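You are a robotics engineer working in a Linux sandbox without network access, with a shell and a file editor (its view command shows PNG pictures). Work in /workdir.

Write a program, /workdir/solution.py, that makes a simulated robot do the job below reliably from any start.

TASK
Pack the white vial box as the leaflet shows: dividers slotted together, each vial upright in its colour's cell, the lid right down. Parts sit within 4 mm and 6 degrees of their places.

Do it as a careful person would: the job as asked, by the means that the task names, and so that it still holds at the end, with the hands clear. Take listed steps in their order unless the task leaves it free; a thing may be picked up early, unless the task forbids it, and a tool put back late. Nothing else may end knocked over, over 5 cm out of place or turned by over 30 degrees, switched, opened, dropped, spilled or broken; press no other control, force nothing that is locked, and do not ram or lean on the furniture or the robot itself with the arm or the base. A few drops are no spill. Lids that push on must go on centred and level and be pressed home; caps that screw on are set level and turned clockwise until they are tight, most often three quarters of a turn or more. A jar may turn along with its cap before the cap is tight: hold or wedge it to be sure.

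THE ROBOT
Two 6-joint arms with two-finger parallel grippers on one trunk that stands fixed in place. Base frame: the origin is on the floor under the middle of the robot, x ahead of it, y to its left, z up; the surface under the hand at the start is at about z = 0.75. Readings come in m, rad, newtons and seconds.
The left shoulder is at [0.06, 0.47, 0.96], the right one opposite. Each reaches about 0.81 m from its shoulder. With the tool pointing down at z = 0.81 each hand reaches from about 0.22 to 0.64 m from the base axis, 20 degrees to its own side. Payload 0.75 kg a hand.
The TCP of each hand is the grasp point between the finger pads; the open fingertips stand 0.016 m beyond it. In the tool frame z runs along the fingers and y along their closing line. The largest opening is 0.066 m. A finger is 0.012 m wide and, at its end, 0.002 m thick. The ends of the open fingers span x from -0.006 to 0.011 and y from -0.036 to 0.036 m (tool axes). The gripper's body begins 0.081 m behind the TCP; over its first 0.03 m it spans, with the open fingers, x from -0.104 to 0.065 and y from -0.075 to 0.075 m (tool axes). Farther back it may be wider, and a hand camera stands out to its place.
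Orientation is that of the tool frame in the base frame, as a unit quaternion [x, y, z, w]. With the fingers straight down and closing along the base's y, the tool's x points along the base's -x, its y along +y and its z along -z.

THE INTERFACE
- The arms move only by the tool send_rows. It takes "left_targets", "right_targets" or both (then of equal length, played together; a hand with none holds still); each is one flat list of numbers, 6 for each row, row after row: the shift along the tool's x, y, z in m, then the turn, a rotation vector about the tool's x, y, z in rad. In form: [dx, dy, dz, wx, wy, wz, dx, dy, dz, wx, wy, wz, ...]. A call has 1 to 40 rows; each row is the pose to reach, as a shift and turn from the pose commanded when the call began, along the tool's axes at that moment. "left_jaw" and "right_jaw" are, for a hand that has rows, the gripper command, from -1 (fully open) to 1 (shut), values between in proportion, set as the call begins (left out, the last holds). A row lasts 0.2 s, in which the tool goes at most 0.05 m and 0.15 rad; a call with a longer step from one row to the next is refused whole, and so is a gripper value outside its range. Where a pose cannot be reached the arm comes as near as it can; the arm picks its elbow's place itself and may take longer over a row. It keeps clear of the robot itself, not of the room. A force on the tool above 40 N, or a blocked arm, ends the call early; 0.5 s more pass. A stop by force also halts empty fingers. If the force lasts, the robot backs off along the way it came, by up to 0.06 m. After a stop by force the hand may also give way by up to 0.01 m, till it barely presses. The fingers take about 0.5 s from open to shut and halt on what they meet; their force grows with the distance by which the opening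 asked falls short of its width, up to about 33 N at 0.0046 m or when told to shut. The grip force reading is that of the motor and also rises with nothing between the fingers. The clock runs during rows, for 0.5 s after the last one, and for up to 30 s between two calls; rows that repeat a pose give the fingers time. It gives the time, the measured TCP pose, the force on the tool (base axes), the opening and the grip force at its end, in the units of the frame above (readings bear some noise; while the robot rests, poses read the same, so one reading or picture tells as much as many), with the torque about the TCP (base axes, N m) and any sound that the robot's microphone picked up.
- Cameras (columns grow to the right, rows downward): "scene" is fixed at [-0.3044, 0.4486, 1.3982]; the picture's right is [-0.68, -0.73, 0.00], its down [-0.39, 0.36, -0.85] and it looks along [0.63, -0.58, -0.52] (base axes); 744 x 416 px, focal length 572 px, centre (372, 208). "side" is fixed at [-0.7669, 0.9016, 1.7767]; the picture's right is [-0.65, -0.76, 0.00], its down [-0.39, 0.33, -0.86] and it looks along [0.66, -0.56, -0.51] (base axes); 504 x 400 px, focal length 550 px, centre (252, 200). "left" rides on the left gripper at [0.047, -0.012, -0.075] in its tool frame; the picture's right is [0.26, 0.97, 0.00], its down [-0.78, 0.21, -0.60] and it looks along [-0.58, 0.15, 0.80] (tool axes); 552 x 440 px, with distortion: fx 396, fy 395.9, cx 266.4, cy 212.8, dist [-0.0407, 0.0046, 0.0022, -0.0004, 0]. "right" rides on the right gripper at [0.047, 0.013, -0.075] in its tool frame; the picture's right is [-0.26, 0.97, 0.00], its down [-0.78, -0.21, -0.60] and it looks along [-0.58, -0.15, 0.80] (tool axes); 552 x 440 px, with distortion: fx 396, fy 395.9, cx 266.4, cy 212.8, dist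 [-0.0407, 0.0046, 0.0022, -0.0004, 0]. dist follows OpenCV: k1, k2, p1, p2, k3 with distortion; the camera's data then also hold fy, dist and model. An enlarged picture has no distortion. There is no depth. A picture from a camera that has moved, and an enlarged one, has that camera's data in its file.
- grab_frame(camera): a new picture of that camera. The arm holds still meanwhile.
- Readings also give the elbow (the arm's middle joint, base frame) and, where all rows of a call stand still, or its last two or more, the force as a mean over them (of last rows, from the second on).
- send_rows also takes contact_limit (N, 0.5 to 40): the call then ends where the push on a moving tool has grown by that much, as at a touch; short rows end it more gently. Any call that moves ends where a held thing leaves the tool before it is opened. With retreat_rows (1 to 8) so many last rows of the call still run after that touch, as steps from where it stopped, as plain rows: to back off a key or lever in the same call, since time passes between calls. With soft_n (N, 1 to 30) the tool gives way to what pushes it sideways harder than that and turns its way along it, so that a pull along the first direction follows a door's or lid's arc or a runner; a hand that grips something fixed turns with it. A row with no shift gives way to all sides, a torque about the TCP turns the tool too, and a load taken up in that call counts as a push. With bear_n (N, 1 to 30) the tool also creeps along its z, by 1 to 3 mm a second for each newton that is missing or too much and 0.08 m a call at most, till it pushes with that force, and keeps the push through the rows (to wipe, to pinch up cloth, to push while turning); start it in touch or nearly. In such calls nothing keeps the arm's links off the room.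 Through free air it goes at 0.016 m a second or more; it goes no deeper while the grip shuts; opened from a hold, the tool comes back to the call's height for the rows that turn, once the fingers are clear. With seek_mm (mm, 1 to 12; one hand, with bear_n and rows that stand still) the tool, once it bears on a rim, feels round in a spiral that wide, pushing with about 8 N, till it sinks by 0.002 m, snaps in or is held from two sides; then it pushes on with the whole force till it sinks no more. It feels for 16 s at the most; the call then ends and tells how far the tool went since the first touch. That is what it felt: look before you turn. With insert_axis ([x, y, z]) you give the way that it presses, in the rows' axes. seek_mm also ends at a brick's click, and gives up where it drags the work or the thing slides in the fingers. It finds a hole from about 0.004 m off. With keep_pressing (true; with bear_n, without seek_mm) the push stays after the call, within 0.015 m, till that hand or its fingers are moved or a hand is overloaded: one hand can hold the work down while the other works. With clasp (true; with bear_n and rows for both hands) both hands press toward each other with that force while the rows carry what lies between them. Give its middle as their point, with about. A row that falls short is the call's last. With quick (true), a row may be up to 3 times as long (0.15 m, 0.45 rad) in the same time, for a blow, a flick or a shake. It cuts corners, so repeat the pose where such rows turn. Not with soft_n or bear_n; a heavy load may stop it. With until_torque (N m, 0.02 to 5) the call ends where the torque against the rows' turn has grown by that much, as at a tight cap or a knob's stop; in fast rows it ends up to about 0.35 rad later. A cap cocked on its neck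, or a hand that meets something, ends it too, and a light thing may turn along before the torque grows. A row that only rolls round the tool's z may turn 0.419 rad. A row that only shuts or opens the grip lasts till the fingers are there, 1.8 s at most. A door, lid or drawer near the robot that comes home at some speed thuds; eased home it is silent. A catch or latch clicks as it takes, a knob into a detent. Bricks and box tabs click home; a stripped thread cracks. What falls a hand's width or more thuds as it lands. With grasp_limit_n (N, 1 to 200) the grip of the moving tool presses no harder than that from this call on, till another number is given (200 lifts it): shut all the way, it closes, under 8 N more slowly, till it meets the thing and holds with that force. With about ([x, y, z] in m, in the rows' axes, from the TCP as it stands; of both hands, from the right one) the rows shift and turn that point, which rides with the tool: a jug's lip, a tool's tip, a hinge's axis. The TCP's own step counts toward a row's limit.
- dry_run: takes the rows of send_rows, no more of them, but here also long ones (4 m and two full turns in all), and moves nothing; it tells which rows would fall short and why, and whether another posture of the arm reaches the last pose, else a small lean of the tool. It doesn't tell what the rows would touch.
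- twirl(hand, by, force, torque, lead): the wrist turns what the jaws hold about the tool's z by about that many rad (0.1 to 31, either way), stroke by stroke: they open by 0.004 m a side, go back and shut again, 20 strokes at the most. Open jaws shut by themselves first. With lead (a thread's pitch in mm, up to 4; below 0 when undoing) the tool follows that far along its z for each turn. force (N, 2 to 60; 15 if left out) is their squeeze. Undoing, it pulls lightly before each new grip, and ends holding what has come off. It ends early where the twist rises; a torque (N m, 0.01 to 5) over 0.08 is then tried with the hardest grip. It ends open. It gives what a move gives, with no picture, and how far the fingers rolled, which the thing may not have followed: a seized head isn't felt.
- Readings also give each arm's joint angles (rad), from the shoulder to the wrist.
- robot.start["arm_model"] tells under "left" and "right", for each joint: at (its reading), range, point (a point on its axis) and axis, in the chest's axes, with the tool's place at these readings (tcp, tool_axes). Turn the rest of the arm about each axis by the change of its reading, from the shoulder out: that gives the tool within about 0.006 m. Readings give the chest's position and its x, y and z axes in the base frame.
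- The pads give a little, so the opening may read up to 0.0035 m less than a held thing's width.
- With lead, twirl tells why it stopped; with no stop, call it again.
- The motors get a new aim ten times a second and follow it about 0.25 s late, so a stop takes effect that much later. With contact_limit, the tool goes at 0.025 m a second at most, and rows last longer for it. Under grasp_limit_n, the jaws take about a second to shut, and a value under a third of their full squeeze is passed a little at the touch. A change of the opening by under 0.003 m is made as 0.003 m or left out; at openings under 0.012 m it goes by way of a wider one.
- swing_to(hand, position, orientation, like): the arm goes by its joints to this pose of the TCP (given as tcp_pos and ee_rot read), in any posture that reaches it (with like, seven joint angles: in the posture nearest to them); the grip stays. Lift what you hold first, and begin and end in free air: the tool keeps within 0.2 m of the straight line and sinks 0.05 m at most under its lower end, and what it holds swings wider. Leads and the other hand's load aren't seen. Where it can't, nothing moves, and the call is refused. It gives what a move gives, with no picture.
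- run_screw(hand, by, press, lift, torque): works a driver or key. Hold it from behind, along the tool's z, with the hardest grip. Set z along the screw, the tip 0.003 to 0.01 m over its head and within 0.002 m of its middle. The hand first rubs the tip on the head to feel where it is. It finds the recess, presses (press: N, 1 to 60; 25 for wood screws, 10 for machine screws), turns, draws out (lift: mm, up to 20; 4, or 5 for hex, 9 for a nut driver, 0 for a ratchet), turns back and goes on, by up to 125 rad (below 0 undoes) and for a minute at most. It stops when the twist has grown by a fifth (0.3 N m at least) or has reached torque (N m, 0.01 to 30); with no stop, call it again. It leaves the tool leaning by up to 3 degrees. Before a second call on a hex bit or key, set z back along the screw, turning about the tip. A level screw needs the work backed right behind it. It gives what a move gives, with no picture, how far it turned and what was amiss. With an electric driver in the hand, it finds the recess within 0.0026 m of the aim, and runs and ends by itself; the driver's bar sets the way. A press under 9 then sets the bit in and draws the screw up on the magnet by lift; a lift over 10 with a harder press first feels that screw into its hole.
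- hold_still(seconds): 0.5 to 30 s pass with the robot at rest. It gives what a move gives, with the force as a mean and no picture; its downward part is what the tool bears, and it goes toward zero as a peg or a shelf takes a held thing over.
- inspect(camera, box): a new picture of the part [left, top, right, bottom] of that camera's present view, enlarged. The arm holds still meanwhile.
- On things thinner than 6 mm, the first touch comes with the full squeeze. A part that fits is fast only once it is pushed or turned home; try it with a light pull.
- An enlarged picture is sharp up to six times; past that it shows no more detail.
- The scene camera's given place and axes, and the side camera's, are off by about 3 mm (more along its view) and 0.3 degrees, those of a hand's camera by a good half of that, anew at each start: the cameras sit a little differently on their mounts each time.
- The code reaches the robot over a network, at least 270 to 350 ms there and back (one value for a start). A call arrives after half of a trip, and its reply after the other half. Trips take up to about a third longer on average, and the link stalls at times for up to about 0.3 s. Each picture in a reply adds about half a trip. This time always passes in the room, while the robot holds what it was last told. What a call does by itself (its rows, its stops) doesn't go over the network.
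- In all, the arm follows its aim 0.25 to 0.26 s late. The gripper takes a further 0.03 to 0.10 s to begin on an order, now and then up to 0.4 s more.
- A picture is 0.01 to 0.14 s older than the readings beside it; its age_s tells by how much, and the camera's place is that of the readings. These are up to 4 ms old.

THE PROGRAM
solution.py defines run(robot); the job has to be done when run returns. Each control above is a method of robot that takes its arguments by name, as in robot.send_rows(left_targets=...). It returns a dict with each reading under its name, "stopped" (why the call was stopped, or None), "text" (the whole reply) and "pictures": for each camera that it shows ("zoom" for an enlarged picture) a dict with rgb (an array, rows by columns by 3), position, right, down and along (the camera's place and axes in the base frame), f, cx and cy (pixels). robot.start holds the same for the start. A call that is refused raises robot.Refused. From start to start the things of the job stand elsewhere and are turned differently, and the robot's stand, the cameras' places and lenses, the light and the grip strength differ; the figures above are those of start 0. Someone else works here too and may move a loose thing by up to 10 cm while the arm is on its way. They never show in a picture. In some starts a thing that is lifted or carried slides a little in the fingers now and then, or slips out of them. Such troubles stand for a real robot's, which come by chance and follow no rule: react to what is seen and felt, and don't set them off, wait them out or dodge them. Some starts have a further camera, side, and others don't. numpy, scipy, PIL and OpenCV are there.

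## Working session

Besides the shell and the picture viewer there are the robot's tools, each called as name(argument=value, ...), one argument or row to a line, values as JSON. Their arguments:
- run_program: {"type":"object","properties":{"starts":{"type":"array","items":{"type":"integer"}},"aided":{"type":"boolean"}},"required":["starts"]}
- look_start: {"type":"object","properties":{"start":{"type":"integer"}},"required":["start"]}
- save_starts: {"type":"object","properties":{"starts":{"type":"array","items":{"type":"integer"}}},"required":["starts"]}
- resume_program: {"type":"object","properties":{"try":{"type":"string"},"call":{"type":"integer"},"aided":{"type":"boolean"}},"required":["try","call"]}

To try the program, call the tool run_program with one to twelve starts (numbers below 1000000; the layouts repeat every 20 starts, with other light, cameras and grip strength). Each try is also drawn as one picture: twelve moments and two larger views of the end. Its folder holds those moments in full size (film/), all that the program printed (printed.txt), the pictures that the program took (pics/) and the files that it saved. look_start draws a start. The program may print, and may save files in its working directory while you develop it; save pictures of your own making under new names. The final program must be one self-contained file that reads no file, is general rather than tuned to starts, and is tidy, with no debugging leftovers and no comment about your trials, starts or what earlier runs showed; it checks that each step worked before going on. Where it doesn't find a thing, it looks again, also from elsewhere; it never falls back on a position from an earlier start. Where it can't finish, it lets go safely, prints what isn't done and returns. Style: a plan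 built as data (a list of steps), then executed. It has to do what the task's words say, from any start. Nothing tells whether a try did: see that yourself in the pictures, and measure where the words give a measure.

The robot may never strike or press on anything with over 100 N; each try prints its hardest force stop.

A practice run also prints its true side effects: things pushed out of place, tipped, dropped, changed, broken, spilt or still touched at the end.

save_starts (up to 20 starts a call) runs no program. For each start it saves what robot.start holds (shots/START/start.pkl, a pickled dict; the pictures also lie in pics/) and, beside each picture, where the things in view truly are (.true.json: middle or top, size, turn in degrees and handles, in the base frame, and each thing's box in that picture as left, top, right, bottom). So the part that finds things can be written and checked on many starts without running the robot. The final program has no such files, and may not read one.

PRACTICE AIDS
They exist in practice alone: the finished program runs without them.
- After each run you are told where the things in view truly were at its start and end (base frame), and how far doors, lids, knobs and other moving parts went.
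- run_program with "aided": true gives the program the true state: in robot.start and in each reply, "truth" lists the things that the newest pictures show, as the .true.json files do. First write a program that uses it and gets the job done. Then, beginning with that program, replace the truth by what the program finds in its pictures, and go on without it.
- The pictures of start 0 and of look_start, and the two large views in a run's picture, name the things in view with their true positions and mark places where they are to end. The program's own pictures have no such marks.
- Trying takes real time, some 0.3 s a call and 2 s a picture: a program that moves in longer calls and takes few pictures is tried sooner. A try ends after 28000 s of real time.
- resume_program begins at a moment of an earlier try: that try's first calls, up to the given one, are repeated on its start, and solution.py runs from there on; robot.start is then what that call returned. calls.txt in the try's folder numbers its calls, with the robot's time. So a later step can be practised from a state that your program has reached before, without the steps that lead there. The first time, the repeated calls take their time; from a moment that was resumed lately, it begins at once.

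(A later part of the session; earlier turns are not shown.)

run_program(
  starts=[27,29,32,33,35,37,43,44,45,46,51,56],
)

```text
start 27: the program ran to its end; ended at 1718 s after 1001 calls; force stops 0; side effects: none; picture: runs/038_start27/film.png
truly, at the start (base frame, m): white vial box middle [0.372, -0.061, 0.778], turned -79.0 degrees; long card divider middle [0.306, -0.267, 0.78], turned -86.0 degrees; short card divider middle [0.238, -0.226, 0.78], turned -86.0 degrees; short card divider middle [0.243, -0.292, 0.78], turned -86.0 degrees; short card divider middle [0.248, -0.358, 0.78], turned -86.0 degrees; white box lid middle [0.401, -0.243, 0.78], turned 23.0 degrees; red sealed vial middle [0.372, 0.215, 0.793], turned -90.0 degrees; red sealed vial middle [0.308, 0.165, 0.793], turned -90.0 degrees; yellow sealed vial middle [0.308, 0.265, 0.793], turned -90.0 degrees; yellow sealed vial middle [0.372, 0.115, 0.793], turned -90.0 degrees; green sealed vial middle [0.263, 0.05, 0.789], turned -52.0 degrees; green sealed vial middle [0.372, 0.265, 0.793], turned -90.0 degrees; blue sealed vial middle [0.372, 0.165, 0.793], turned -90.0 degrees; blue sealed vial middle [0.308, 0.215, 0.793], turned -90.0 degrees; divider holder middle [0.317, -0.286, 0.759], turned -86.0 degrees; headspace cap middle [0.555, -0.26, 0.821], turned -90.0 degrees
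truly, at the end (base frame, m): white vial box middle [0.319, -0.095, 0.778], turned -80.0 degrees; long card divider middle [0.319, -0.095, 0.778], turned -80.0 degrees; short card divider middle [0.324, -0.122, 0.778], turned 10.0 degrees; short card divider middle [0.315, -0.068, 0.778], turned -173.0 degrees; short card divider middle [0.319, -0.095, 0.778], turned 10.0 degrees; white box lid middle [0.319, -0.096, 0.809], turned 100.0 degrees; red sealed vial middle [0.324, -0.053, 0.792], turned 101.0 degrees; red sealed vial middle [0.299, -0.057, 0.792], turned -107.0 degrees; yellow sealed vial middle [0.303, -0.082, 0.792], turned -155.0 degrees; yellow sealed vial middle [0.33, -0.08, 0.792], turned -105.0 degrees; green sealed vial middle [0.334, -0.106, 0.792], turned -55.0 degrees; green sealed vial middle [0.308, -0.111, 0.792], turned -74.0 degrees; blue sealed vial middle [0.313, -0.138, 0.792], turned -124.0 degrees; blue sealed vial middle [0.339, -0.133, 0.792], turned 157.0 degrees; divider holder middle [0.316, -0.286, 0.759], turned -85.0 degrees; vial stand middle [0.339, 0.19, 0.761], turned -90.0 degrees
short divider 1: the divider is not where it was
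short divider 3: the divider is not where it was
red vial 1: (injected) it has left the hand
yellow vial 2: the box is not where it was
green vial 1: the green vial is not where it was
lid: the box is not where it was
The box is packed.

start 29: the program ran to its end; ended at 1684 s after 982 calls; force stops 0; side effects: none; picture: runs/038_start29/film.png
truly, at the start (base frame, m): white vial box middle [0.372, -0.082, 0.778], turned -112.0 degrees; long card divider middle [0.327, -0.271, 0.78], turned -88.0 degrees; short card divider middle [0.261, -0.227, 0.78], turned -88.0 degrees; short card divider middle [0.263, -0.293, 0.78], turned -88.0 degrees; short card divider middle [0.264, -0.359, 0.78], turned -88.0 degrees; white box lid middle [0.461, -0.264, 0.779], turned 118.0 degrees; red sealed vial middle [0.372, 0.215, 0.793], turned -90.0 degrees; red sealed vial middle [0.308, 0.165, 0.793], turned -90.0 degrees; yellow sealed vial middle [0.308, 0.265, 0.793], turned -90.0 degrees; yellow sealed vial middle [0.372, 0.115, 0.793], turned -90.0 degrees; green sealed vial middle [0.222, 0.002, 0.789], turned 88.0 degrees; green sealed vial middle [0.372, 0.265, 0.793], turned -90.0 degrees; blue sealed vial middle [0.372, 0.165, 0.793], turned -90.0 degrees; blue sealed vial middle [0.308, 0.215, 0.793], turned -90.0 degrees; vial stand middle [0.34, 0.19, 0.761], turned -90.0 degrees; vial box leaflet middle [0.608, 0.221, 0.883], turned -99.0 degrees
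truly, at the end (base frame, m): white vial box middle [0.318, -0.103, 0.778], turned -112.0 degrees; long card divider middle [0.318, -0.103, 0.778], turned -112.0 degrees; short card divider middle [0.318, -0.104, 0.778], turned -21.0 degrees; short card divider middle [0.308, -0.128, 0.778], turned -22.0 degrees; short card divider middle [0.329, -0.078, 0.778], turned -22.0 degrees; white box lid middle [0.318, -0.104, 0.809], turned -112.0 degrees; red sealed vial middle [0.345, -0.071, 0.792], turned 163.0 degrees; red sealed vial middle [0.32, -0.06, 0.792], turned -88.0 degrees; yellow sealed vial middle [0.336, -0.097, 0.792], turned -109.0 degrees; yellow sealed vial middle [0.309, -0.087, 0.792], turned -91.0 degrees; green sealed vial middle [0.326, -0.12, 0.792], turned 36.0 degrees; green sealed vial middle [0.301, -0.112, 0.792], turned 129.0 degrees; blue sealed vial middle [0.29, -0.135, 0.792], turned -128.0 degrees; blue sealed vial middle [0.316, -0.146, 0.792], turned -108.0 degrees; divider holder middle [0.338, -0.291, 0.759], turned -89.0 degrees; vial stand middle [0.339, 0.191, 0.761], turned -90.0 degrees
long divider: the box is not where it was
long divider: the divider came down on something
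green vial 1: the green vial is not where it was
dividers square: the fingers came down on the yellow vial or on something beside it
dividers square: the fingers came down on the yellow vial or on something beside it
lid: the box is not where it was
The box is packed.

start 32: the program ran to its end; ended at 1465 s after 794 calls; force stops 0; side effects: none; picture: runs/038_start32/film.png
truly, at the start (base frame, m): white vial box middle [0.419, -0.063, 0.778], turned -95.0 degrees; long card divider middle [0.383, -0.265, 0.78], turned -92.0 degrees; short card divider middle [0.319, -0.217, 0.78], turned -92.0 degrees; short card divider middle [0.317, -0.283, 0.78], turned -92.0 degrees; short card divider middle [0.315, -0.349, 0.78], turned -92.0 degrees; white box lid middle [0.531, -0.299, 0.779], turned -107.0 degrees; red sealed vial middle [0.422, 0.215, 0.793], turned -90.0 degrees; red sealed vial middle [0.358, 0.165, 0.793], turned -90.0 degrees; yellow sealed vial middle [0.358, 0.265, 0.793], turned -90.0 degrees; yellow sealed vial middle [0.413, 0.059, 0.789], turned 67.0 degrees; green sealed vial middle [0.235, -0.028, 0.789], turned -139.0 degrees; green sealed vial middle [0.422, 0.265, 0.793], turned -90.0 degrees; blue sealed vial middle [0.422, 0.165, 0.793], turned -90.0 degrees; blue sealed vial middle [0.358, 0.215, 0.793], turned -90.0 degrees; vial stand middle [0.39, 0.19, 0.761], turned -90.0 degrees; vial box leaflet middle [0.611, 0.232, 0.883], turned -90.0 degrees
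truly, at the end (base frame, m): white vial box middle [0.32, -0.107, 0.778], turned -96.0 degrees; long card divider middle [0.32, -0.106, 0.778], turned -96.0 degrees; short card divider middle [0.32, -0.107, 0.778], turned -6.0 degrees; short card divider middle [0.323, -0.08, 0.778], turned -6.0 degrees; short card divider middle [0.318, -0.133, 0.778], turned -6.0 degrees; white box lid middle [0.531, -0.299, 0.778], turned -107.0 degrees; red sealed vial middle [0.377, 0.151, 0.811], turned -101.0 degrees; red sealed vial middle [0.338, -0.067, 0.792], turned -111.0 degrees; yellow sealed vial middle [0.358, 0.265, 0.793], turned -90.0 degrees; yellow sealed vial middle [0.413, 0.059, 0.789], turned 67.0 degrees; green sealed vial middle [0.235, -0.028, 0.789], turned -139.0 degrees; green sealed vial middle [0.422, 0.265, 0.793], turned -90.0 degrees; blue sealed vial middle [0.421, 0.165, 0.793], turned -90.0 degrees; blue sealed vial middle [0.357, 0.215, 0.793], turned -90.0 degrees; divider holder middle [0.391, -0.285, 0.759], turned -92.0 degrees; vial stand middle [0.389, 0.19, 0.761], turned -90.0 degrees
long divider: the box is not where it was
short divider 3: the divider is not where it was
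red vial 1: (injected) it has left the hand
red vial 2: the red vial is not where it was
red vial 2: the red vial is not where it was
red vial 2: the red vial does not show in the pictures
red vial 2: the red vial is not where it was
red vial 2: the red vial is not where it was
red vial 2: the red vial is not where it was
red vial 2: the red vial does not show in the pictures
red vial 2: the red vial is not where it was
Not done: red vial 2, yellow vial 1, yellow vial 2, green vial 1, green vial 2, blue vial 1, blue vial 2, dividers square, lid, hands clear

start 33: the program ran to its end; ended at 1535 s after 941 calls; force stops 0; side effects: none; picture: runs/038_start33/film.png
truly, at the start (base frame, m): white vial box middle [0.416, -0.093, 0.778], turned -84.0 degrees; long card divider middle [0.365, -0.322, 0.78], turned -84.0 degrees; short card divider middle [0.296, -0.283, 0.78], turned -84.0 degrees; short card divider middle [0.303, -0.348, 0.78], turned -84.0 degrees; short card divider middle [0.31, -0.414, 0.78], turned -84.0 degrees; white box lid middle [0.505, -0.373, 0.779], turned 118.0 degrees; red sealed vial middle [0.422, 0.165, 0.793], turned -90.0 degrees; red sealed vial middle [0.358, 0.115, 0.793], turned -90.0 degrees; yellow sealed vial middle [0.358, 0.215, 0.793], turned -90.0 degrees; yellow sealed vial middle [0.422, 0.065, 0.793], turned -90.0 degrees; green sealed vial middle [0.317, -0.092, 0.789], turned 111.0 degrees; green sealed vial middle [0.422, 0.215, 0.793], turned -90.0 degrees; blue sealed vial middle [0.422, 0.115, 0.793], turned -90.0 degrees; blue sealed vial middle [0.358, 0.165, 0.793], turned -90.0 degrees; vial stand middle [0.39, 0.14, 0.761], turned -90.0 degrees; divider holder middle [0.377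, -0.34, 0.759], turned -84.0 degrees
truly, at the end (base frame, m): white vial box middle [0.378, -0.117, 0.778], turned -83.0 degrees; long card divider middle [0.378, -0.117, 0.778], turned -83.0 degrees; short card divider middle [0.378, -0.117, 0.778], turned 7.0 degrees; short card divider middle [0.381, -0.144, 0.778], turned 6.0 degrees; short card divider middle [0.375, -0.091, 0.778], turned 6.0 degrees; white box lid middle [0.505, -0.373, 0.779], turned 118.0 degrees; red sealed vial middle [0.36, -0.078, 0.792], turned -128.0 degrees; red sealed vial middle [0.387, -0.075, 0.792], turned -168.0 degrees; yellow sealed vial middle [0.389, -0.102, 0.792], turned -128.0 degrees; yellow sealed vial middle [0.362, -0.106, 0.792], turned -148.0 degrees; green sealed vial middle [0.563, -0.124, 0.761], turned -82.0 degrees; green sealed vial middle [0.394, -0.128, 0.792], turned 152.0 degrees; blue sealed vial middle [0.421, 0.115, 0.793], turned -90.0 degrees; blue sealed vial middle [0.357, 0.165, 0.793], turned -90.0 degrees; divider holder middle [0.376, -0.341, 0.759], turned -84.0 degrees; vial stand middle [0.389, 0.14, 0.761], turned -90.0 degrees
long divider: the divider is not where it was
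red vial 1: the red vial is not where it was
green vial 1: (injected) it has left the hand
green vial 2: the green vial is not where it was
green vial 2: the green vial is not where it was
green vial 2: the green vial is not where it was
green vial 2: the green vial is not where it was
green vial 2: the green vial is not where it was
green vial 2: the green vial is not where it was
green vial 2: the green vial is not where it was
green vial 2: the green vial is not where it was
Not done: green vial 2, blue vial 1, blue vial 2, dividers square, lid, hands clear

start 35: the program ran to its end; ended at 1218 s after 736 calls; force stops 0; side effects: none; picture: runs/038_start35/film.png
truly, at the start (base frame, m): white vial box middle [0.367, -0.175, 0.778], turned -66.0 degrees; long card divider middle [0.318, -0.361, 0.78], turned -94.0 degrees; short card divider middle [0.257, -0.311, 0.78], turned -94.0 degrees; short card divider middle [0.252, -0.377, 0.78], turned -94.0 degrees; short card divider middle [0.248, -0.443, 0.78], turned -94.0 degrees; white box lid middle [0.431, -0.346, 0.78], turned 48.0 degrees; red sealed vial middle [0.372, 0.115, 0.793], turned -90.0 degrees; red sealed vial middle [0.308, 0.065, 0.793], turned -90.0 degrees; yellow sealed vial middle [0.308, 0.165, 0.793], turned -90.0 degrees; yellow sealed vial middle [0.372, 0.015, 0.793], turned -90.0 degrees; green sealed vial middle [0.308, 0.015, 0.793], turned -90.0 degrees; green sealed vial middle [0.372, 0.165, 0.793], turned -90.0 degrees; blue sealed vial middle [0.372, 0.065, 0.793], turned -90.0 degrees; blue sealed vial middle [0.308, 0.115, 0.793], turned -90.0 degrees; vial stand middle [0.34, 0.09, 0.761], turned -90.0 degrees; vial box leaflet middle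 [0.577, 0.092, 0.883], turned -101.0 degrees
truly, at the end (base frame, m): white vial box middle [0.359, -0.184, 0.778], turned -66.0 degrees; long card divider middle [0.359, -0.184, 0.778], turned -66.0 degrees; short card divider middle [0.348, -0.159, 0.778], turned -156.0 degrees; short card divider middle [0.359, -0.184, 0.778], turned 24.0 degrees; short card divider middle [0.37, -0.209, 0.778], turned 24.0 degrees; white box lid middle [0.43, -0.346, 0.78], turned 48.0 degrees; red sealed vial middle [0.356, -0.142, 0.792], turned 149.0 degrees; red sealed vial middle [0.161, 0.061, 0.761], turned 152.0 degrees; yellow sealed vial middle [0.308, 0.165, 0.793], turned -90.0 degrees; yellow sealed vial middle [0.372, 0.015, 0.793], turned -90.0 degrees; green sealed vial middle [0.308, 0.015, 0.793], turned -90.0 degrees; green sealed vial middle [0.372, 0.165, 0.793], turned -90.0 degrees; blue sealed vial middle [0.372, 0.065, 0.793], turned -90.0 degrees; blue sealed vial middle [0.308, 0.115, 0.793], turned -90.0 degrees; vial stand middle [0.34, 0.09, 0.761], turned -90.0 degrees; divider holder middle [0.326, -0.382, 0.759], turned -94.0 degrees
short divider 1: the divider is not where it was
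short divider 3: the box is not where it was
red vial 2: the red vial is not where it was
red vial 2: (injected) it has left the hand
red vial 2: the red vial does not show in the pictures
red vial 2: the red vial does not show in the pictures
red vial 2: the red vial does not show in the pictures
red vial 2: the red vial does not show in the pictures
red vial 2: the red vial does not show in the pictures
red vial 2: the red vial does not show in the pictures
Not done: red vial 2, yellow vial 1, yellow vial 2, green vial 1, green vial 2, blue vial 1, blue vial 2, dividers square, lid, hands clear

start 37: the program ran to its end; ended at 1926 s after 1101 calls; force stops 0; side effects: none; picture: runs/038_start37/film.png
truly, at the start (base frame, m): white vial box middle [0.418, -0.049, 0.778], turned -86.0 degrees; long card divider middle [0.356, -0.273, 0.78], turned -104.0 degrees; short card divider middle [0.304, -0.213, 0.78], turned -104.0 degrees; short card divider middle [0.288, -0.277, 0.78], turned -104.0 degrees; short card divider middle [0.272, -0.341, 0.78], turned -104.0 degrees; white box lid middle [0.48, -0.353, 0.779], turned 69.0 degrees; red sealed vial middle [0.422, 0.215, 0.793], turned -90.0 degrees; red sealed vial middle [0.358, 0.165, 0.793], turned -90.0 degrees; yellow sealed vial middle [0.358, 0.265, 0.793], turned -90.0 degrees; yellow sealed vial middle [0.422, 0.115, 0.793], turned -90.0 degrees; green sealed vial middle [0.359, 0.055, 0.789], turned 33.0 degrees; green sealed vial middle [0.422, 0.265, 0.793], turned -90.0 degrees; blue sealed vial middle [0.422, 0.165, 0.793], turned -90.0 degrees; blue sealed vial middle [0.358, 0.215, 0.793], turned -90.0 degrees; divider holder middle [0.361, -0.295, 0.759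], turned -104.0 degrees; vial stand middle [0.39, 0.19, 0.761], turned -90.0 degrees
truly, at the end (base frame, m): white vial box middle [0.258, -0.096, 0.778], turned -86.0 degrees; long card divider middle [0.258, -0.096, 0.778], turned -86.0 degrees; short card divider middle [0.258, -0.097, 0.778], turned -174.0 degrees; short card divider middle [0.256, -0.069, 0.778], turned -175.0 degrees; short card divider middle [0.26, -0.123, 0.778], turned 5.0 degrees; white box lid middle [0.257, -0.096, 0.809], turned -86.0 degrees; red sealed vial middle [0.242, -0.057, 0.792], turned -25.0 degrees; red sealed vial middle [0.267, -0.053, 0.792], turned -131.0 degrees; yellow sealed vial middle [0.243, -0.085, 0.792], turned -132.0 degrees; yellow sealed vial middle [0.27, -0.083, 0.792], turned 49.0 degrees; green sealed vial middle [0.245, -0.112, 0.792], turned 31.0 degrees; green sealed vial middle [0.271, -0.108, 0.792], turned -131.0 degrees; blue sealed vial middle [0.247, -0.138, 0.792], turned -25.0 degrees; blue sealed vial middle [0.275, -0.135, 0.792], turned -112.0 degrees; divider holder middle [0.36, -0.295, 0.759], turned -104.0 degrees; vial stand middle [0.389, 0.191, 0.761], turned -90.0 degrees
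short divider 2: the box is not where it was
red vial 1: the box is not where it was
red vial 2: (injected) it has left the hand
yellow vial 1: the yellow vial is not where it was
lid: (injected) it has left the hand
The box is packed.

start 43: the program ran to its end; ended at 1788 s after 1055 calls; force stops 0; side effects: none; picture: runs/038_start43/film.png
truly, at the start (base frame, m): white vial box middle [0.366, -0.039, 0.778], turned -94.0 degrees; long card divider middle [0.315, -0.268, 0.78], turned -96.0 degrees; short card divider middle [0.254, -0.216, 0.78], turned -96.0 degrees; short card divider middle [0.248, -0.281, 0.78], turned -96.0 degrees; short card divider middle [0.242, -0.347, 0.78], turned -96.0 degrees; white box lid middle [0.49, -0.211, 0.775], turned 91.0 degrees; red sealed vial middle [0.372, 0.215, 0.793], turned -90.0 degrees; red sealed vial middle [0.308, 0.165, 0.793], turned -90.0 degrees; yellow sealed vial middle [0.308, 0.265, 0.793], turned -90.0 degrees; yellow sealed vial middle [0.28, 0.029, 0.789], turned -179.0 degrees; green sealed vial middle [0.236, 0.064, 0.789], turned -6.0 degrees; green sealed vial middle [0.324, 0.372, 0.789], turned 143.0 degrees; blue sealed vial middle [0.372, 0.165, 0.793], turned -90.0 degrees; blue sealed vial middle [0.308, 0.215, 0.793], turned -90.0 degrees; vial stand middle [0.34, 0.19, 0.761], turned -90.0 degrees; divider holder middle [0.323, -0.289, 0.759], turned -96.0 degrees
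truly, at the end (base frame, m): white vial box middle [0.267, -0.105, 0.778], turned -93.0 degrees; long card divider middle [0.267, -0.105, 0.778], turned -93.0 degrees; short card divider middle [0.267, -0.105, 0.778], turned -1.0 degrees; short card divider middle [0.269, -0.077, 0.778], turned 1.0 degrees; short card divider middle [0.265, -0.132, 0.778], turned -4.0 degrees; white box lid middle [0.267, -0.105, 0.809], turned 87.0 degrees; red sealed vial middle [0.256, -0.063, 0.792], turned -157.0 degrees; red sealed vial middle [0.282, -0.064, 0.792], turned 163.0 degrees; yellow sealed vial middle [0.254, -0.093, 0.792], turned 179.0 degrees; yellow sealed vial middle [0.281, -0.089, 0.792], turned 174.0 degrees; green sealed vial middle [0.279, -0.12, 0.792], turned 7.0 degrees; green sealed vial middle [0.253, -0.118, 0.792], turned 76.0 degrees; blue sealed vial middle [0.25, -0.144, 0.792], turned -96.0 degrees; blue sealed vial middle [0.278, -0.146, 0.792], turned -117.0 degrees; divider holder middle [0.321, -0.289, 0.759], turned -95.0 degrees; vial stand middle [0.339, 0.191, 0.761], turned -90.0 degrees
short divider 1: the box is not where it was
red vial 2: (injected) it has left the hand
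yellow vial 1: the box is not where it was
yellow vial 1: the box is not where it was
blue vial 2: (injected) it has left the hand
blue vial 2: the box is not where it was
lid: (injected) it has left the hand
The box is packed.

start 44: the program ran to its end; ended at 1448 s after 901 calls; force stops 0; side effects: none; picture: runs/038_start44/film.png
truly, at the start (base frame, m): white vial box middle [0.367, -0.06, 0.778], turned -107.0 degrees; long card divider middle [0.322, -0.275, 0.78], turned -84.0 degrees; short card divider middle [0.253, -0.235, 0.78], turned -84.0 degrees; short card divider middle [0.259, -0.301, 0.78], turned -84.0 degrees; short card divider middle [0.266, -0.367, 0.78], turned -84.0 degrees; white box lid middle [0.422, -0.276, 0.78], turned -106.0 degrees; red sealed vial middle [0.372, 0.215, 0.793], turned -90.0 degrees; red sealed vial middle [0.308, 0.165, 0.793], turned -90.0 degrees; yellow sealed vial middle [0.308, 0.265, 0.793], turned -90.0 degrees; yellow sealed vial middle [0.306, 0.04, 0.789], turned 103.0 degrees; green sealed vial middle [0.308, 0.115, 0.793], turned -90.0 degrees; green sealed vial middle [0.35, 0.366, 0.789], turned -157.0 degrees; blue sealed vial middle [0.372, 0.165, 0.793], turned -90.0 degrees; blue sealed vial middle [0.308, 0.215, 0.793], turned -90.0 degrees; vial stand middle [0.34, 0.19, 0.761], turned -90.0 degrees; vial box leaflet middle [0.589, 0.204, 0.883], turned -96.0 degrees
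truly, at the end (base frame, m): white vial box middle [0.32, -0.103, 0.778], turned -108.0 degrees; long card divider middle [0.32, -0.102, 0.778], turned -108.0 degrees; short card divider middle [0.311, -0.129, 0.778], turned -20.0 degrees; short card divider middle [0.328, -0.077, 0.778], turned -18.0 degrees; white box lid middle [0.32, -0.103, 0.809], turned 72.0 degrees; red sealed vial middle [0.319, -0.06, 0.792], turned -172.0 degrees; red sealed vial middle [0.344, -0.069, 0.792], turned -172.0 degrees; yellow sealed vial middle [0.338, -0.094, 0.792], turned 9.0 degrees; yellow sealed vial middle [0.311, -0.086, 0.792], turned 60.0 degrees; green sealed vial middle [0.33, -0.119, 0.792], turned -131.0 degrees; green sealed vial middle [0.304, -0.11, 0.792], turned -149.0 degrees; blue sealed vial middle [0.295, -0.138, 0.792], turned -142.0 degrees; blue sealed vial middle [0.321, -0.145, 0.792], turned -156.0 degrees; divider holder middle [0.334, -0.294, 0.759], turned -84.0 degrees; vial stand middle [0.339, 0.191, 0.761], turned -90.0 degrees; headspace cap middle [0.555, -0.364, 0.821], turned -90.0 degrees
short divider 1: the box is not where it was
red vial 2: the red vial is not where it was
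blue vial 1: (injected) it has left the hand
lid: the lid is not where it was
The box is packed.

start 45: the program ran to its end; ended at 1159 s after 633 calls; force stops 0; side effects: none; picture: runs/038_start45/film.png
truly, at the start (base frame, m): white vial box middle [0.42, -0.2, 0.778], turned -90.0 degrees; long card divider middle [0.362, -0.41, 0.78], turned -82.0 degrees; short card divider middle [0.291, -0.374, 0.78], turned -82.0 degrees; short card divider middle [0.301, -0.439, 0.78], turned -82.0 degrees; short card divider middle [0.31, -0.505, 0.78], turned -82.0 degrees; white box lid middle [0.493, -0.366, 0.78], turned 169.0 degrees; red sealed vial middle [0.422, 0.065, 0.793], turned -90.0 degrees; red sealed vial middle [0.358, 0.015, 0.793], turned -90.0 degrees; yellow sealed vial middle [0.358, 0.115, 0.793], turned -90.0 degrees; yellow sealed vial middle [0.301, -0.137, 0.789], turned 163.0 degrees; green sealed vial middle [0.358, -0.035, 0.793], turned -90.0 degrees; green sealed vial middle [0.422, 0.115, 0.793], turned -90.0 degrees; blue sealed vial middle [0.422, 0.015, 0.793], turned -90.0 degrees; blue sealed vial middle [0.358, 0.065, 0.793], turned -90.0 degrees; headspace cap middle [0.605, -0.41, 0.821], turned -90.0 degrees; headspace cap middle [0.613, -0.462, 0.821], turned -90.0 degrees
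truly, at the end (base frame, m): white vial box middle [0.386, -0.224, 0.778], turned -88.0 degrees; long card divider middle [0.387, -0.224, 0.778], turned -88.0 degrees; short card divider middle [0.386, -0.224, 0.778], turned -179.0 degrees; short card divider middle [0.387, -0.251, 0.778], turned 2.0 degrees; short card divider middle [0.386, -0.197, 0.778], turned 1.0 degrees; white box lid middle [0.491, -0.367, 0.779], turned 169.0 degrees; red sealed vial middle [0.398, -0.183, 0.792], turned -114.0 degrees; red sealed vial middle [0.382, -0.001, 0.783], turned -111.0 degrees; yellow sealed vial middle [0.358, 0.115, 0.793], turned -90.0 degrees; yellow sealed vial middle [0.301, -0.137, 0.789], turned 163.0 degrees; green sealed vial middle [0.358, -0.035, 0.793], turned -90.0 degrees; green sealed vial middle [0.422, 0.115, 0.793], turned -90.0 degrees; blue sealed vial middle [0.422, 0.015, 0.793], turned -90.0 degrees; blue sealed vial middle [0.358, 0.065, 0.793], turned -90.0 degrees; divider holder middle [0.371, -0.429, 0.759], turned -82.0 degrees; headspace cap middle [0.605, -0.41, 0.821], turned -90.0 degrees
long divider: the box is not where it was
short divider 2: the box is not where it was
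red vial 1: (injected) it has left the hand
red vial 2: the red vial is out of the left hand's reach
red vial 2: the red vial is out of the left hand's reach
red vial 2: the red vial is out of the left hand's reach
red vial 2: the red vial is out of the left hand's reach
red vial 2: the red vial is out of the left hand's reach
red vial 2: the red vial is out of the left hand's reach
red vial 2: the red vial is out of the left hand's reach
red vial 2: the red vial is out of the left hand's reach
Not done: red vial 2, yellow vial 1, yellow vial 2, green vial 1, green vial 2, blue vial 1, blue vial 2, dividers square, lid, hands clear

start 46: the program ran to its end; ended at 1414 s after 860 calls; force stops 0; side effects: none; picture: runs/038_start46/film.png
truly, at the start (base frame, m): white vial box middle [0.419, -0.115, 0.778], turned -74.0 degrees; long card divider middle [0.381, -0.316, 0.78], turned -86.0 degrees; short card divider middle [0.313, -0.274, 0.78], turned -86.0 degrees; short card divider middle [0.318, -0.34, 0.78], turned -86.0 degrees; short card divider middle [0.322, -0.406, 0.78], turned -86.0 degrees; white box lid middle [0.509, -0.371, 0.78], turned -20.0 degrees; red sealed vial middle [0.422, 0.165, 0.793], turned -90.0 degrees; red sealed vial middle [0.358, 0.115, 0.793], turned -90.0 degrees; yellow sealed vial middle [0.358, 0.215, 0.793], turned -90.0 degrees; yellow sealed vial middle [0.422, 0.065, 0.793], turned -90.0 degrees; green sealed vial middle [0.402, -0.007, 0.789], turned 9.0 degrees; green sealed vial middle [0.285, 0.196, 0.789], turned -177.0 degrees; blue sealed vial middle [0.422, 0.115, 0.793], turned -90.0 degrees; blue sealed vial middle [0.358, 0.165, 0.793], turned -90.0 degrees; vial stand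 middle [0.39, 0.14, 0.761], turned -90.0 degrees; divider holder middle [0.392, -0.335, 0.759], turned -86.0 degrees
truly, at the end (base frame, m): white vial box middle [0.371, -0.153, 0.778], turned -72.0 degrees; long card divider middle [0.371, -0.154, 0.778], turned -72.0 degrees; short card divider middle [0.371, -0.154, 0.778], turned 21.0 degrees; short card divider middle [0.379, -0.18, 0.778], turned 20.0 degrees; short card divider middle [0.363, -0.128, 0.778], turned 22.0 degrees; white box lid middle [0.371, -0.152, 0.809], turned 108.0 degrees; red sealed vial middle [0.346, -0.12, 0.792], turned -176.0 degrees; red sealed vial middle [0.371, -0.11, 0.792], turned -90.0 degrees; yellow sealed vial middle [0.379, -0.138, 0.792], turned -116.0 degrees; yellow sealed vial middle [0.355, -0.147, 0.792], turned -151.0 degrees; green sealed vial middle [0.362, -0.173, 0.792], turned 11.0 degrees; green sealed vial middle [0.388, -0.164, 0.792], turned 158.0 degrees; blue sealed vial middle [0.396, -0.187, 0.792], turned -98.0 degrees; blue sealed vial middle [0.371, -0.197, 0.792], turned -135.0 degrees; divider holder middle [0.39, -0.336, 0.759], turned -86.0 degrees; vial stand middle [0.389, 0.141, 0.761], turned -90.0 degrees
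short divider 3: the box is not where it was
The box is packed.

start 51: the program ran to its end; ended at 4115 s after 2293 calls; force stops 0; side effects: none; picture: runs/038_start51/film.png
truly, at the start (base frame, m): white vial box middle [0.471, -0.011, 0.778], turned -96.0 degrees; long card divider middle [0.414, -0.226, 0.78], turned -98.0 degrees; short card divider middle [0.357, -0.172, 0.78], turned -98.0 degrees; short card divider middle [0.347, -0.237, 0.78], turned -98.0 degrees; short card divider middle [0.338, -0.302, 0.78], turned -98.0 degrees; white box lid middle [0.547, -0.18, 0.779], turned 35.0 degrees; red sealed vial middle [0.472, 0.265, 0.793], turned -90.0 degrees; red sealed vial middle [0.408, 0.215, 0.793], turned -90.0 degrees; yellow sealed vial middle [0.408, 0.315, 0.793], turned -90.0 degrees; yellow sealed vial middle [0.472, 0.165, 0.793], turned -90.0 degrees; green sealed vial middle [0.436, 0.124, 0.789], turned -113.0 degrees; green sealed vial middle [0.474, 0.44, 0.789], turned 3.0 degrees; blue sealed vial middle [0.472, 0.215, 0.793], turned -90.0 degrees; blue sealed vial middle [0.408, 0.265, 0.793], turned -90.0 degrees; vial stand middle [0.44, 0.24, 0.761], turned -90.0 degrees; divider holder middle [0.421, -0.248, 0.759], turned -98.0 degrees
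truly, at the end (base frame, m): white vial box middle [0.289, -0.05, 0.778], turned -96.0 degrees; long card divider middle [0.289, -0.05, 0.778], turned -97.0 degrees; short card divider middle [0.289, -0.05, 0.778], turned -6.0 degrees; short card divider middle [0.286, -0.077, 0.778], turned -6.0 degrees; short card divider middle [0.293, -0.023, 0.778], turned -7.0 degrees; white box lid middle [0.546, -0.181, 0.779], turned 35.0 degrees; red sealed vial middle [0.28, -0.008, 0.792], turned 159.0 degrees; red sealed vial middle [0.307, -0.011, 0.792], turned 179.0 degrees; yellow sealed vial middle [0.303, -0.039, 0.792], turned -18.0 degrees; yellow sealed vial middle [0.277, -0.034, 0.792], turned -71.0 degrees; green sealed vial middle [0.301, -0.063, 0.792], turned 156.0 degrees; green sealed vial middle [0.273, -0.062, 0.792], turned 40.0 degrees; blue sealed vial middle [0.274, 0.086, 0.789], turned -114.0 degrees; blue sealed vial middle [0.297, -0.091, 0.792], turned 164.0 degrees; divider holder middle [0.419, -0.248, 0.759], turned -98.0 degrees; vial stand middle [0.438, 0.241, 0.761], turned -90.0 degrees
green vial 1: (injected) it has left the hand
green vial 2: the right hand cannot get an upright hold on a green vial
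green vial 2: the right hand cannot get an upright hold on a green vial
green vial 2: the box is not where it was
blue vial 1: (injected) it has left the hand
blue vial 2: the right hand cannot get an upright hold on a blue vial
blue vial 2: the right hand cannot get an upright hold on a blue vial
blue vial 2: the right hand cannot get an upright hold on a blue vial
blue vial 2: the right hand cannot get an upright hold on a blue vial
blue vial 2: the right hand cannot get an upright hold on a blue vial
blue vial 2: the right hand cannot get an upright hold on a blue vial
blue vial 2: the right hand cannot get an upright hold on a blue vial
blue vial 2: the right hand cannot get an upright hold on a blue vial
Not done: blue vial 2, dividers square, lid, hands clear

start 56: the program ran to its end; ended at 1350 s after 799 calls; force stops 0; side effects: none; picture: runs/038_start56/film.png
truly, at the start (base frame, m): white vial box middle [0.369, -0.025, 0.778], turned -75.0 degrees; long card divider middle [0.308, -0.22, 0.78], turned -97.0 degrees; short card divider middle [0.249, -0.167, 0.78], turned -97.0 degrees; short card divider middle [0.241, -0.233, 0.78], turned -97.0 degrees; short card divider middle [0.234, -0.298, 0.78], turned -97.0 degrees; white box lid middle [0.434, -0.291, 0.779], turned 98.0 degrees; red sealed vial middle [0.372, 0.265, 0.793], turned -90.0 degrees; red sealed vial middle [0.308, 0.215, 0.793], turned -90.0 degrees; yellow sealed vial middle [0.308, 0.315, 0.793], turned -90.0 degrees; yellow sealed vial middle [0.372, 0.165, 0.793], turned -90.0 degrees; green sealed vial middle [0.229, 0.015, 0.789], turned 134.0 degrees; green sealed vial middle [0.348, 0.381, 0.789], turned 130.0 degrees; blue sealed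 vial middle [0.372, 0.215, 0.793], turned -90.0 degrees; blue sealed vial middle [0.308, 0.265, 0.793], turned -90.0 degrees; vial box leaflet middle [0.573, 0.285, 0.883], turned -81.0 degrees; vial stand middle [0.34, 0.24, 0.761], turned -90.0 degrees
truly, at the end (base frame, m): white vial box middle [0.303, -0.063, 0.778], turned -76.0 degrees; long card divider middle [0.303, -0.064, 0.778], turned -75.0 degrees; short card divider middle [0.304, -0.064, 0.778], turned -161.0 degrees; short card divider middle [0.297, -0.037, 0.778], turned -162.0 degrees; short card divider middle [0.31, -0.09, 0.778], turned -161.0 degrees; white box lid middle [0.304, -0.064, 0.809], turned 104.0 degrees; red sealed vial middle [0.28, -0.028, 0.792], turned -120.0 degrees; red sealed vial middle [0.305, -0.021, 0.792], turned 161.0 degrees; yellow sealed vial middle [0.314, -0.047, 0.792], turned -140.0 degrees; yellow sealed vial middle [0.287, -0.055, 0.792], turned -159.0 degrees; green sealed vial middle [0.321, -0.074, 0.792], turned 124.0 degrees; green sealed vial middle [0.295, -0.082, 0.792], turned 132.0 degrees; blue sealed vial middle [0.301, -0.107, 0.792], turned -88.0 degrees; blue sealed vial middle [0.327, -0.098, 0.792], turned -110.0 degrees; divider holder middle [0.315, -0.241, 0.759], turned -97.0 degrees; vial stand middle [0.339, 0.241, 0.761], turned -90.0 degrees
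blue vial 1: the blue vial is not where it was
lid: the lid is not where it was
The box is packed.
```

```bash
cd /workdir && grep -nE "====|PRINT|INJECT|SEARCH" runs/038_start51/log.txt | sed -n '18,50p'; n=$(grep -n "==== blue vial 2" runs/038_start51/log.txt | cut -d: -f1); sed -n "$n,+110p" runs/038_start51/log.txt | grep -v glide | cut -c1-150
```

```text
345:[341   595] ==== yellow vial 1
408:[398   693] ==== yellow vial 2
499:[483   829] ==== green vial 1
512:[496   852] INJECT drop the green vial left 0.9 [281.7  44.4 850.3]
516:[498   856] PRINT green vial 1: (injected) it has left the hand
536:[533   902] SEARCH find_vials
625:[593  1010] ==== green vial 2
762:[735  1231] PRINT green vial 2: the right hand cannot get an upright hold on a green vial
908:[879  1453] PRINT green vial 2: the right hand cannot get an upright hold on a green vial
953:[918  1516] INJECT belief the box [-45.2   9.8   0. ]
976:[925  1526] PRINT green vial 2: the box is not where it was
977:[925  1526] SEARCH find_box
1056:[982  1620] ==== blue vial 1
1071:[997  1645] INJECT drop the blue vial left 0.0 [408.1 268.6 848.3]
1074:[999  1648] PRINT blue vial 1: (injected) it has left the hand
1078:[1034  1698] SEARCH find_vials
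1192:[1121  1864] ==== blue vial 2
1326:[1260  2127] PRINT blue vial 2: the right hand cannot get an upright hold on a blue vial
1480:[1410  2405] PRINT blue vial 2: the right hand cannot get an upright hold on a blue vial
1634:[1560  2674] PRINT blue vial 2: the right hand cannot get an upright hold on a blue vial
1785:[1707  2962] PRINT blue vial 2: the right hand cannot get an upright hold on a blue vial
1936:[1854  3230] PRINT blue vial 2: the right hand cannot get an upright hold on a blue vial
2087:[2001  3526] PRINT blue vial 2: the right hand cannot get an upright hold on a blue vial
2238:[2148  3835] PRINT blue vial 2: the right hand cannot get an upright hold on a blue vial
2386:[2292  4113] PRINT blue vial 2: the right hand cannot get an upright hold on a blue vial
2387:[2292  4113] ==== hands clear
2389:[2293  4115] PRINT Not done: blue vial 2, dividers square, lid, hands clear
[1121  1864] ==== blue vial 2
[1122  1868]   move r [ 300. -340.  950.] lean 0 miss [-0.4 -1.2 -3.3] [-0.7  0.   0. ] gap 66.0
[1123  1870]   move l [476. 222. 866.] lean 0 miss [ 1.7 -0.7  0.7] [ 0.   0.1 -0.3] gap 65.6
[1125  1872]   o105 l vial  [ 0.   0.4 -0.3 -0.1  0.1  0. ] ev 0.58 weak 0.62 n [42 41 14]
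[1126  1874]   move l [480. 225. 864.] lean 0 miss [-1.5 -0.2 -1.2] [-0.  -0.2  0.1] gap 35.6
[1131  1881]   grip l 0 -> 18.8 32.8
[1132  1883]   move l [476. 221. 863.] lean 0 miss [ 0.3 -0.1  1.9] [0.2 0.2 0.1] gap 18.8
[1133  1885]   move l [476. 221. 933.] lean 0 miss [ 1.5 -0.7  2. ] [ 0.  -0.  -0.1] gap 18.8
[1134  1900]   move l [282.  87. 934.] lean 0 miss [ 2.8  1.1 -0.5] [ 0.1  0.  -0. ] gap 18.8
[1136  1901]   o106 l vial HELD [-0.2  1.2  0.1  0.8 -0.1  0. ] ev 0.57 weak 0.63 n [37 48 23]
[1136  1901]   o106 l vial HELD [-0.2  1.2  0.1  0.8 -0.1  0. ] ev 0.56 weak 0.60 n [37 48 23]
[1137  1904]   move l [288.  88. 865.] lean 1 miss [-0.4  0.5 -1.5] [ 0.1 -0.1 -0. ] gap 18.8
[1143  1914]   grip l 31.5 -> 31.8 0.1
[1144  1915]   move l [282.  86. 856.] lean 1 miss [ 0.2 -1.3  0.1] [ 0.  -0.   0.1] gap 31.8
[1145  1916]   move l [281.  88. 866.] lean 1 miss [ 0.6 -0.8 -0.4] [-0.1  0.  -0. ] gap 31.8
[1146  1918]   move l [282.  86. 866.] lean 0 miss [ 0.6 -1.2  0.6] [-0.1  0.   0.1] gap 65.8
[1148  1920]   o107 l vial  [ 0.1 -0.   0.3  0.1  0.3  0. ] ev 0.64 weak 0.70 n [47 46 18]
[1149  1922]   move l [288.  87. 861.] lean 0 miss [ 0.2  0.5 -0.1] [-0.  -0.1 -0. ] gap 35.7
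[1154  1929]   grip l 0 -> 18.8 32.9
[1155  1931]   move l [283.  86. 859.] lean 0 miss [ 0.5 -1.2  1.5] [ 0. -0. -0.] gap 18.8
[1156  1933]   move l [282.  87. 933.] lean 0 miss [ 0.2 -0.9  1.2] [ 0.1  0.1 -0. ] gap 18.8
[1157  1941]   move l [282.  87. 933.] lean 0 miss [-0.2 -1.3  0.6] [ 0.   0.1 -0. ] gap 18.8
[1159  1943]   o108 l vial HELD [-0.   0.7  0.4  0.4 -0.2 -0. ] ev 0.57 weak 0.61 n [36 48 23]
[1159  1943]   o108 l vial HELD [-0.1  0.7  0.5  0.4 -0.2  0. ] ev 0.57 weak 0.60 n [37 48 23]
[1160  1946]   move l [288.  88. 864.] lean 0 miss [-0.9  2.1 -0.2] [-0.1  0.1  0.1] gap 18.8
[1166  1955]   grip l 31.5 -> 31.8 0.0
[1167  1957]   move l [282.  87. 855.] lean 0 miss [ 0.5 -0.7 -0.2] [-0.1 -0.1  0.1] gap 31.8
[1168  1958]   move l [281.  88. 866.] lean 1 miss [ 0.6 -1.1  0.6] [ 0. -0. -0.] gap 31.8
[1169  1960]   move l [282.  88. 866.] lean 0 miss [ 1.1  0.1 -0.3] [-0.1 -0.1 -0. ] gap 65.8
[1171  1961]   o109 l vial  [ 0.   0.3  0.3  0.1  0.2 -0. ] ev 0.65 weak 0.72 n [46 46 18]
[1172  1964]   move l [288.  90. 861.] lean 0 miss [ 0.3  0.9 -1. ] [-0.3 -0.2 -0.1] gap 35.7
[1177  1971]   grip l 0 -> 18.8 33.3
[1178  1973]   move l [282.  89. 859.] lean 0 miss [ 0.3 -0.7  1.3] [ 0.  -0.   0.1] gap 18.8
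[1179  1974]   move l [281.  90. 932.] lean 0 miss [ 0.4 -0.9  1.6] [ 0.  -0.  -0.1] gap 18.8
[1180  1984]   move l [282.  87. 933.] lean 0 miss [-0.4 -0.4  1. ] [0.1 0.1 0.2] gap 18.8
[1182  1985]   o110 l vial HELD [-0.2  0.3  0.4  0.2 -0.1  0. ] ev 0.55 weak 0.59 n [37 48 24]
[1182  1985]   o110 l vial HELD [-0.2  0.3  0.4  0.2 -0.1  0. ] ev 0.55 weak 0.59 n [37 48 24]
[1183  1988]   move l [288.  88. 864.] lean 0 miss [-1.1 -0.2 -1.8] [0.1 0.2 0.1] gap 18.8
[1189  1997]   grip l 31.5 -> 31.8 0.1
[1190  1999]   move l [281.  86. 855.] lean 0 miss [ 0.8 -0.4  1.5] [0.3 0.2 0.1] gap 31.8
[1191  2000]   move l [281.  87. 866.] lean 0 miss [ 0.8 -1.4  1. ] [ 0. -0. -0.] gap 31.8
[1192  2002]   move l [281.  86. 866.] lean 0 miss [ 1.7 -0.4  0.9] [ 0.1 -0.  -0.2] gap 65.8
[1194  2003]   o111 l vial  [-0.1  0.1  0.2  0.1  0.3 -0. ] ev 0.64 weak 0.70 n [46 46 18]
[1195  2006]   move l [287.  88. 861.] lean 0 miss [ 0.2  0.2 -0.2] [-0.1 -0.2  0.2] gap 35.7
[1200  2013]   grip l 0 -> 18.8 32.5
[1201  2015]   move l [281.  88. 860.] lean 0 miss [ 0.8 -0.5  0.5] [0.2 0.1 0.1] gap 18.8
[1202  2016]   move l [280.  89. 933.] lean 0 miss [ 0.4 -0.8  1. ] [-0.1 -0.1 -0. ] gap 18.8
[1203  2029]   move l [282.  87. 934.] lean 0 miss [1.6 0.1 1.3] [ 0.  -0.2  0.2] gap 18.8
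[1205  2031]   o112 l vial HELD [-0.  -0.3  0.6 -0.3 -0.1  0. ] ev 0.56 weak 0.59 n [37 48 24]
[1205  2031]   o112 l vial HELD [-0.  -0.3  0.6 -0.3 -0.1  0. ] ev 0.56 weak 0.61 n [37 48 24]
[1206  2034]   move l [288.  88. 865.] lean 0 miss [-0.3  0.6 -0.8] [-0.3  0.1 -0. ] gap 18.8
[1212  2043]   grip l 31.5 -> 31.8 0.0
[1213  2045]   move l [281.  88. 856.] lean 0 miss [ 0.3 -0.4 -0. ] [-0.   0.1 -0. ] gap 31.8
[1214  2046]   move l [281.  89. 866.] lean 0 miss [ 0.3 -1.1 -0.1] [ 0. -0. -0.] gap 31.8
[1215  2048]   move l [282.  87. 866.] lean 0 miss [-0.6 -0.7  0.2] [-0.2  0.1  0.1] gap 65.8
[1217  2050]   o113 l vial  [-0.5  0.1  0.5  0.   0.3 -0. ] ev 0.64 weak 0.69 n [45 46 18]
[1218  2052]   move l [288.  89. 861.] lean 0 miss [-0.6  0.5 -0.7] [-0.  -0.1  0.1] gap 35.7
[1223  2059]   grip l 0 -> 18.8 33.0
[1224  2061]   move l [282.  88. 860.] lean 0 miss [ 1.2 -0.6  0.4] [ 0.2 -0.1  0.1] gap 18.8
[1225  2063]   move l [281.  89. 933.] lean 0 miss [ 0.4 -1.2  0.4] [-0.1 -0.1  0.1] gap 18.8
[1226  2071]   move l [282.  87. 934.] lean 0 miss [ 0.7 -1.5 -0.5] [-0.   0.2 -0.1] gap 18.8
[1228  2072]   o114 l vial HELD [-0.3  0.9 -0.   0.6 -0.2  0. ] ev 0.57 weak 0.62 n [38 48 23]
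[1228  2072]   o114 l vial HELD [-0.3  0.9 -0.   0.6 -0.2  0. ] ev 0.58 weak 0.62 n [38 48 23]
[1229  2075]   move l [288.  88. 865.] lean 1 miss [-0.8  0.8  0.1] [-0.1 -0.2 -0.1] gap 18.8
[1235  2084]   grip l 31.5 -> 31.8 0.0
[1236  2086]   move l [282.  88. 856.] lean 1 miss [ 0.5 -1.   0.2] [ 0. -0.  0.] gap 31.8
```

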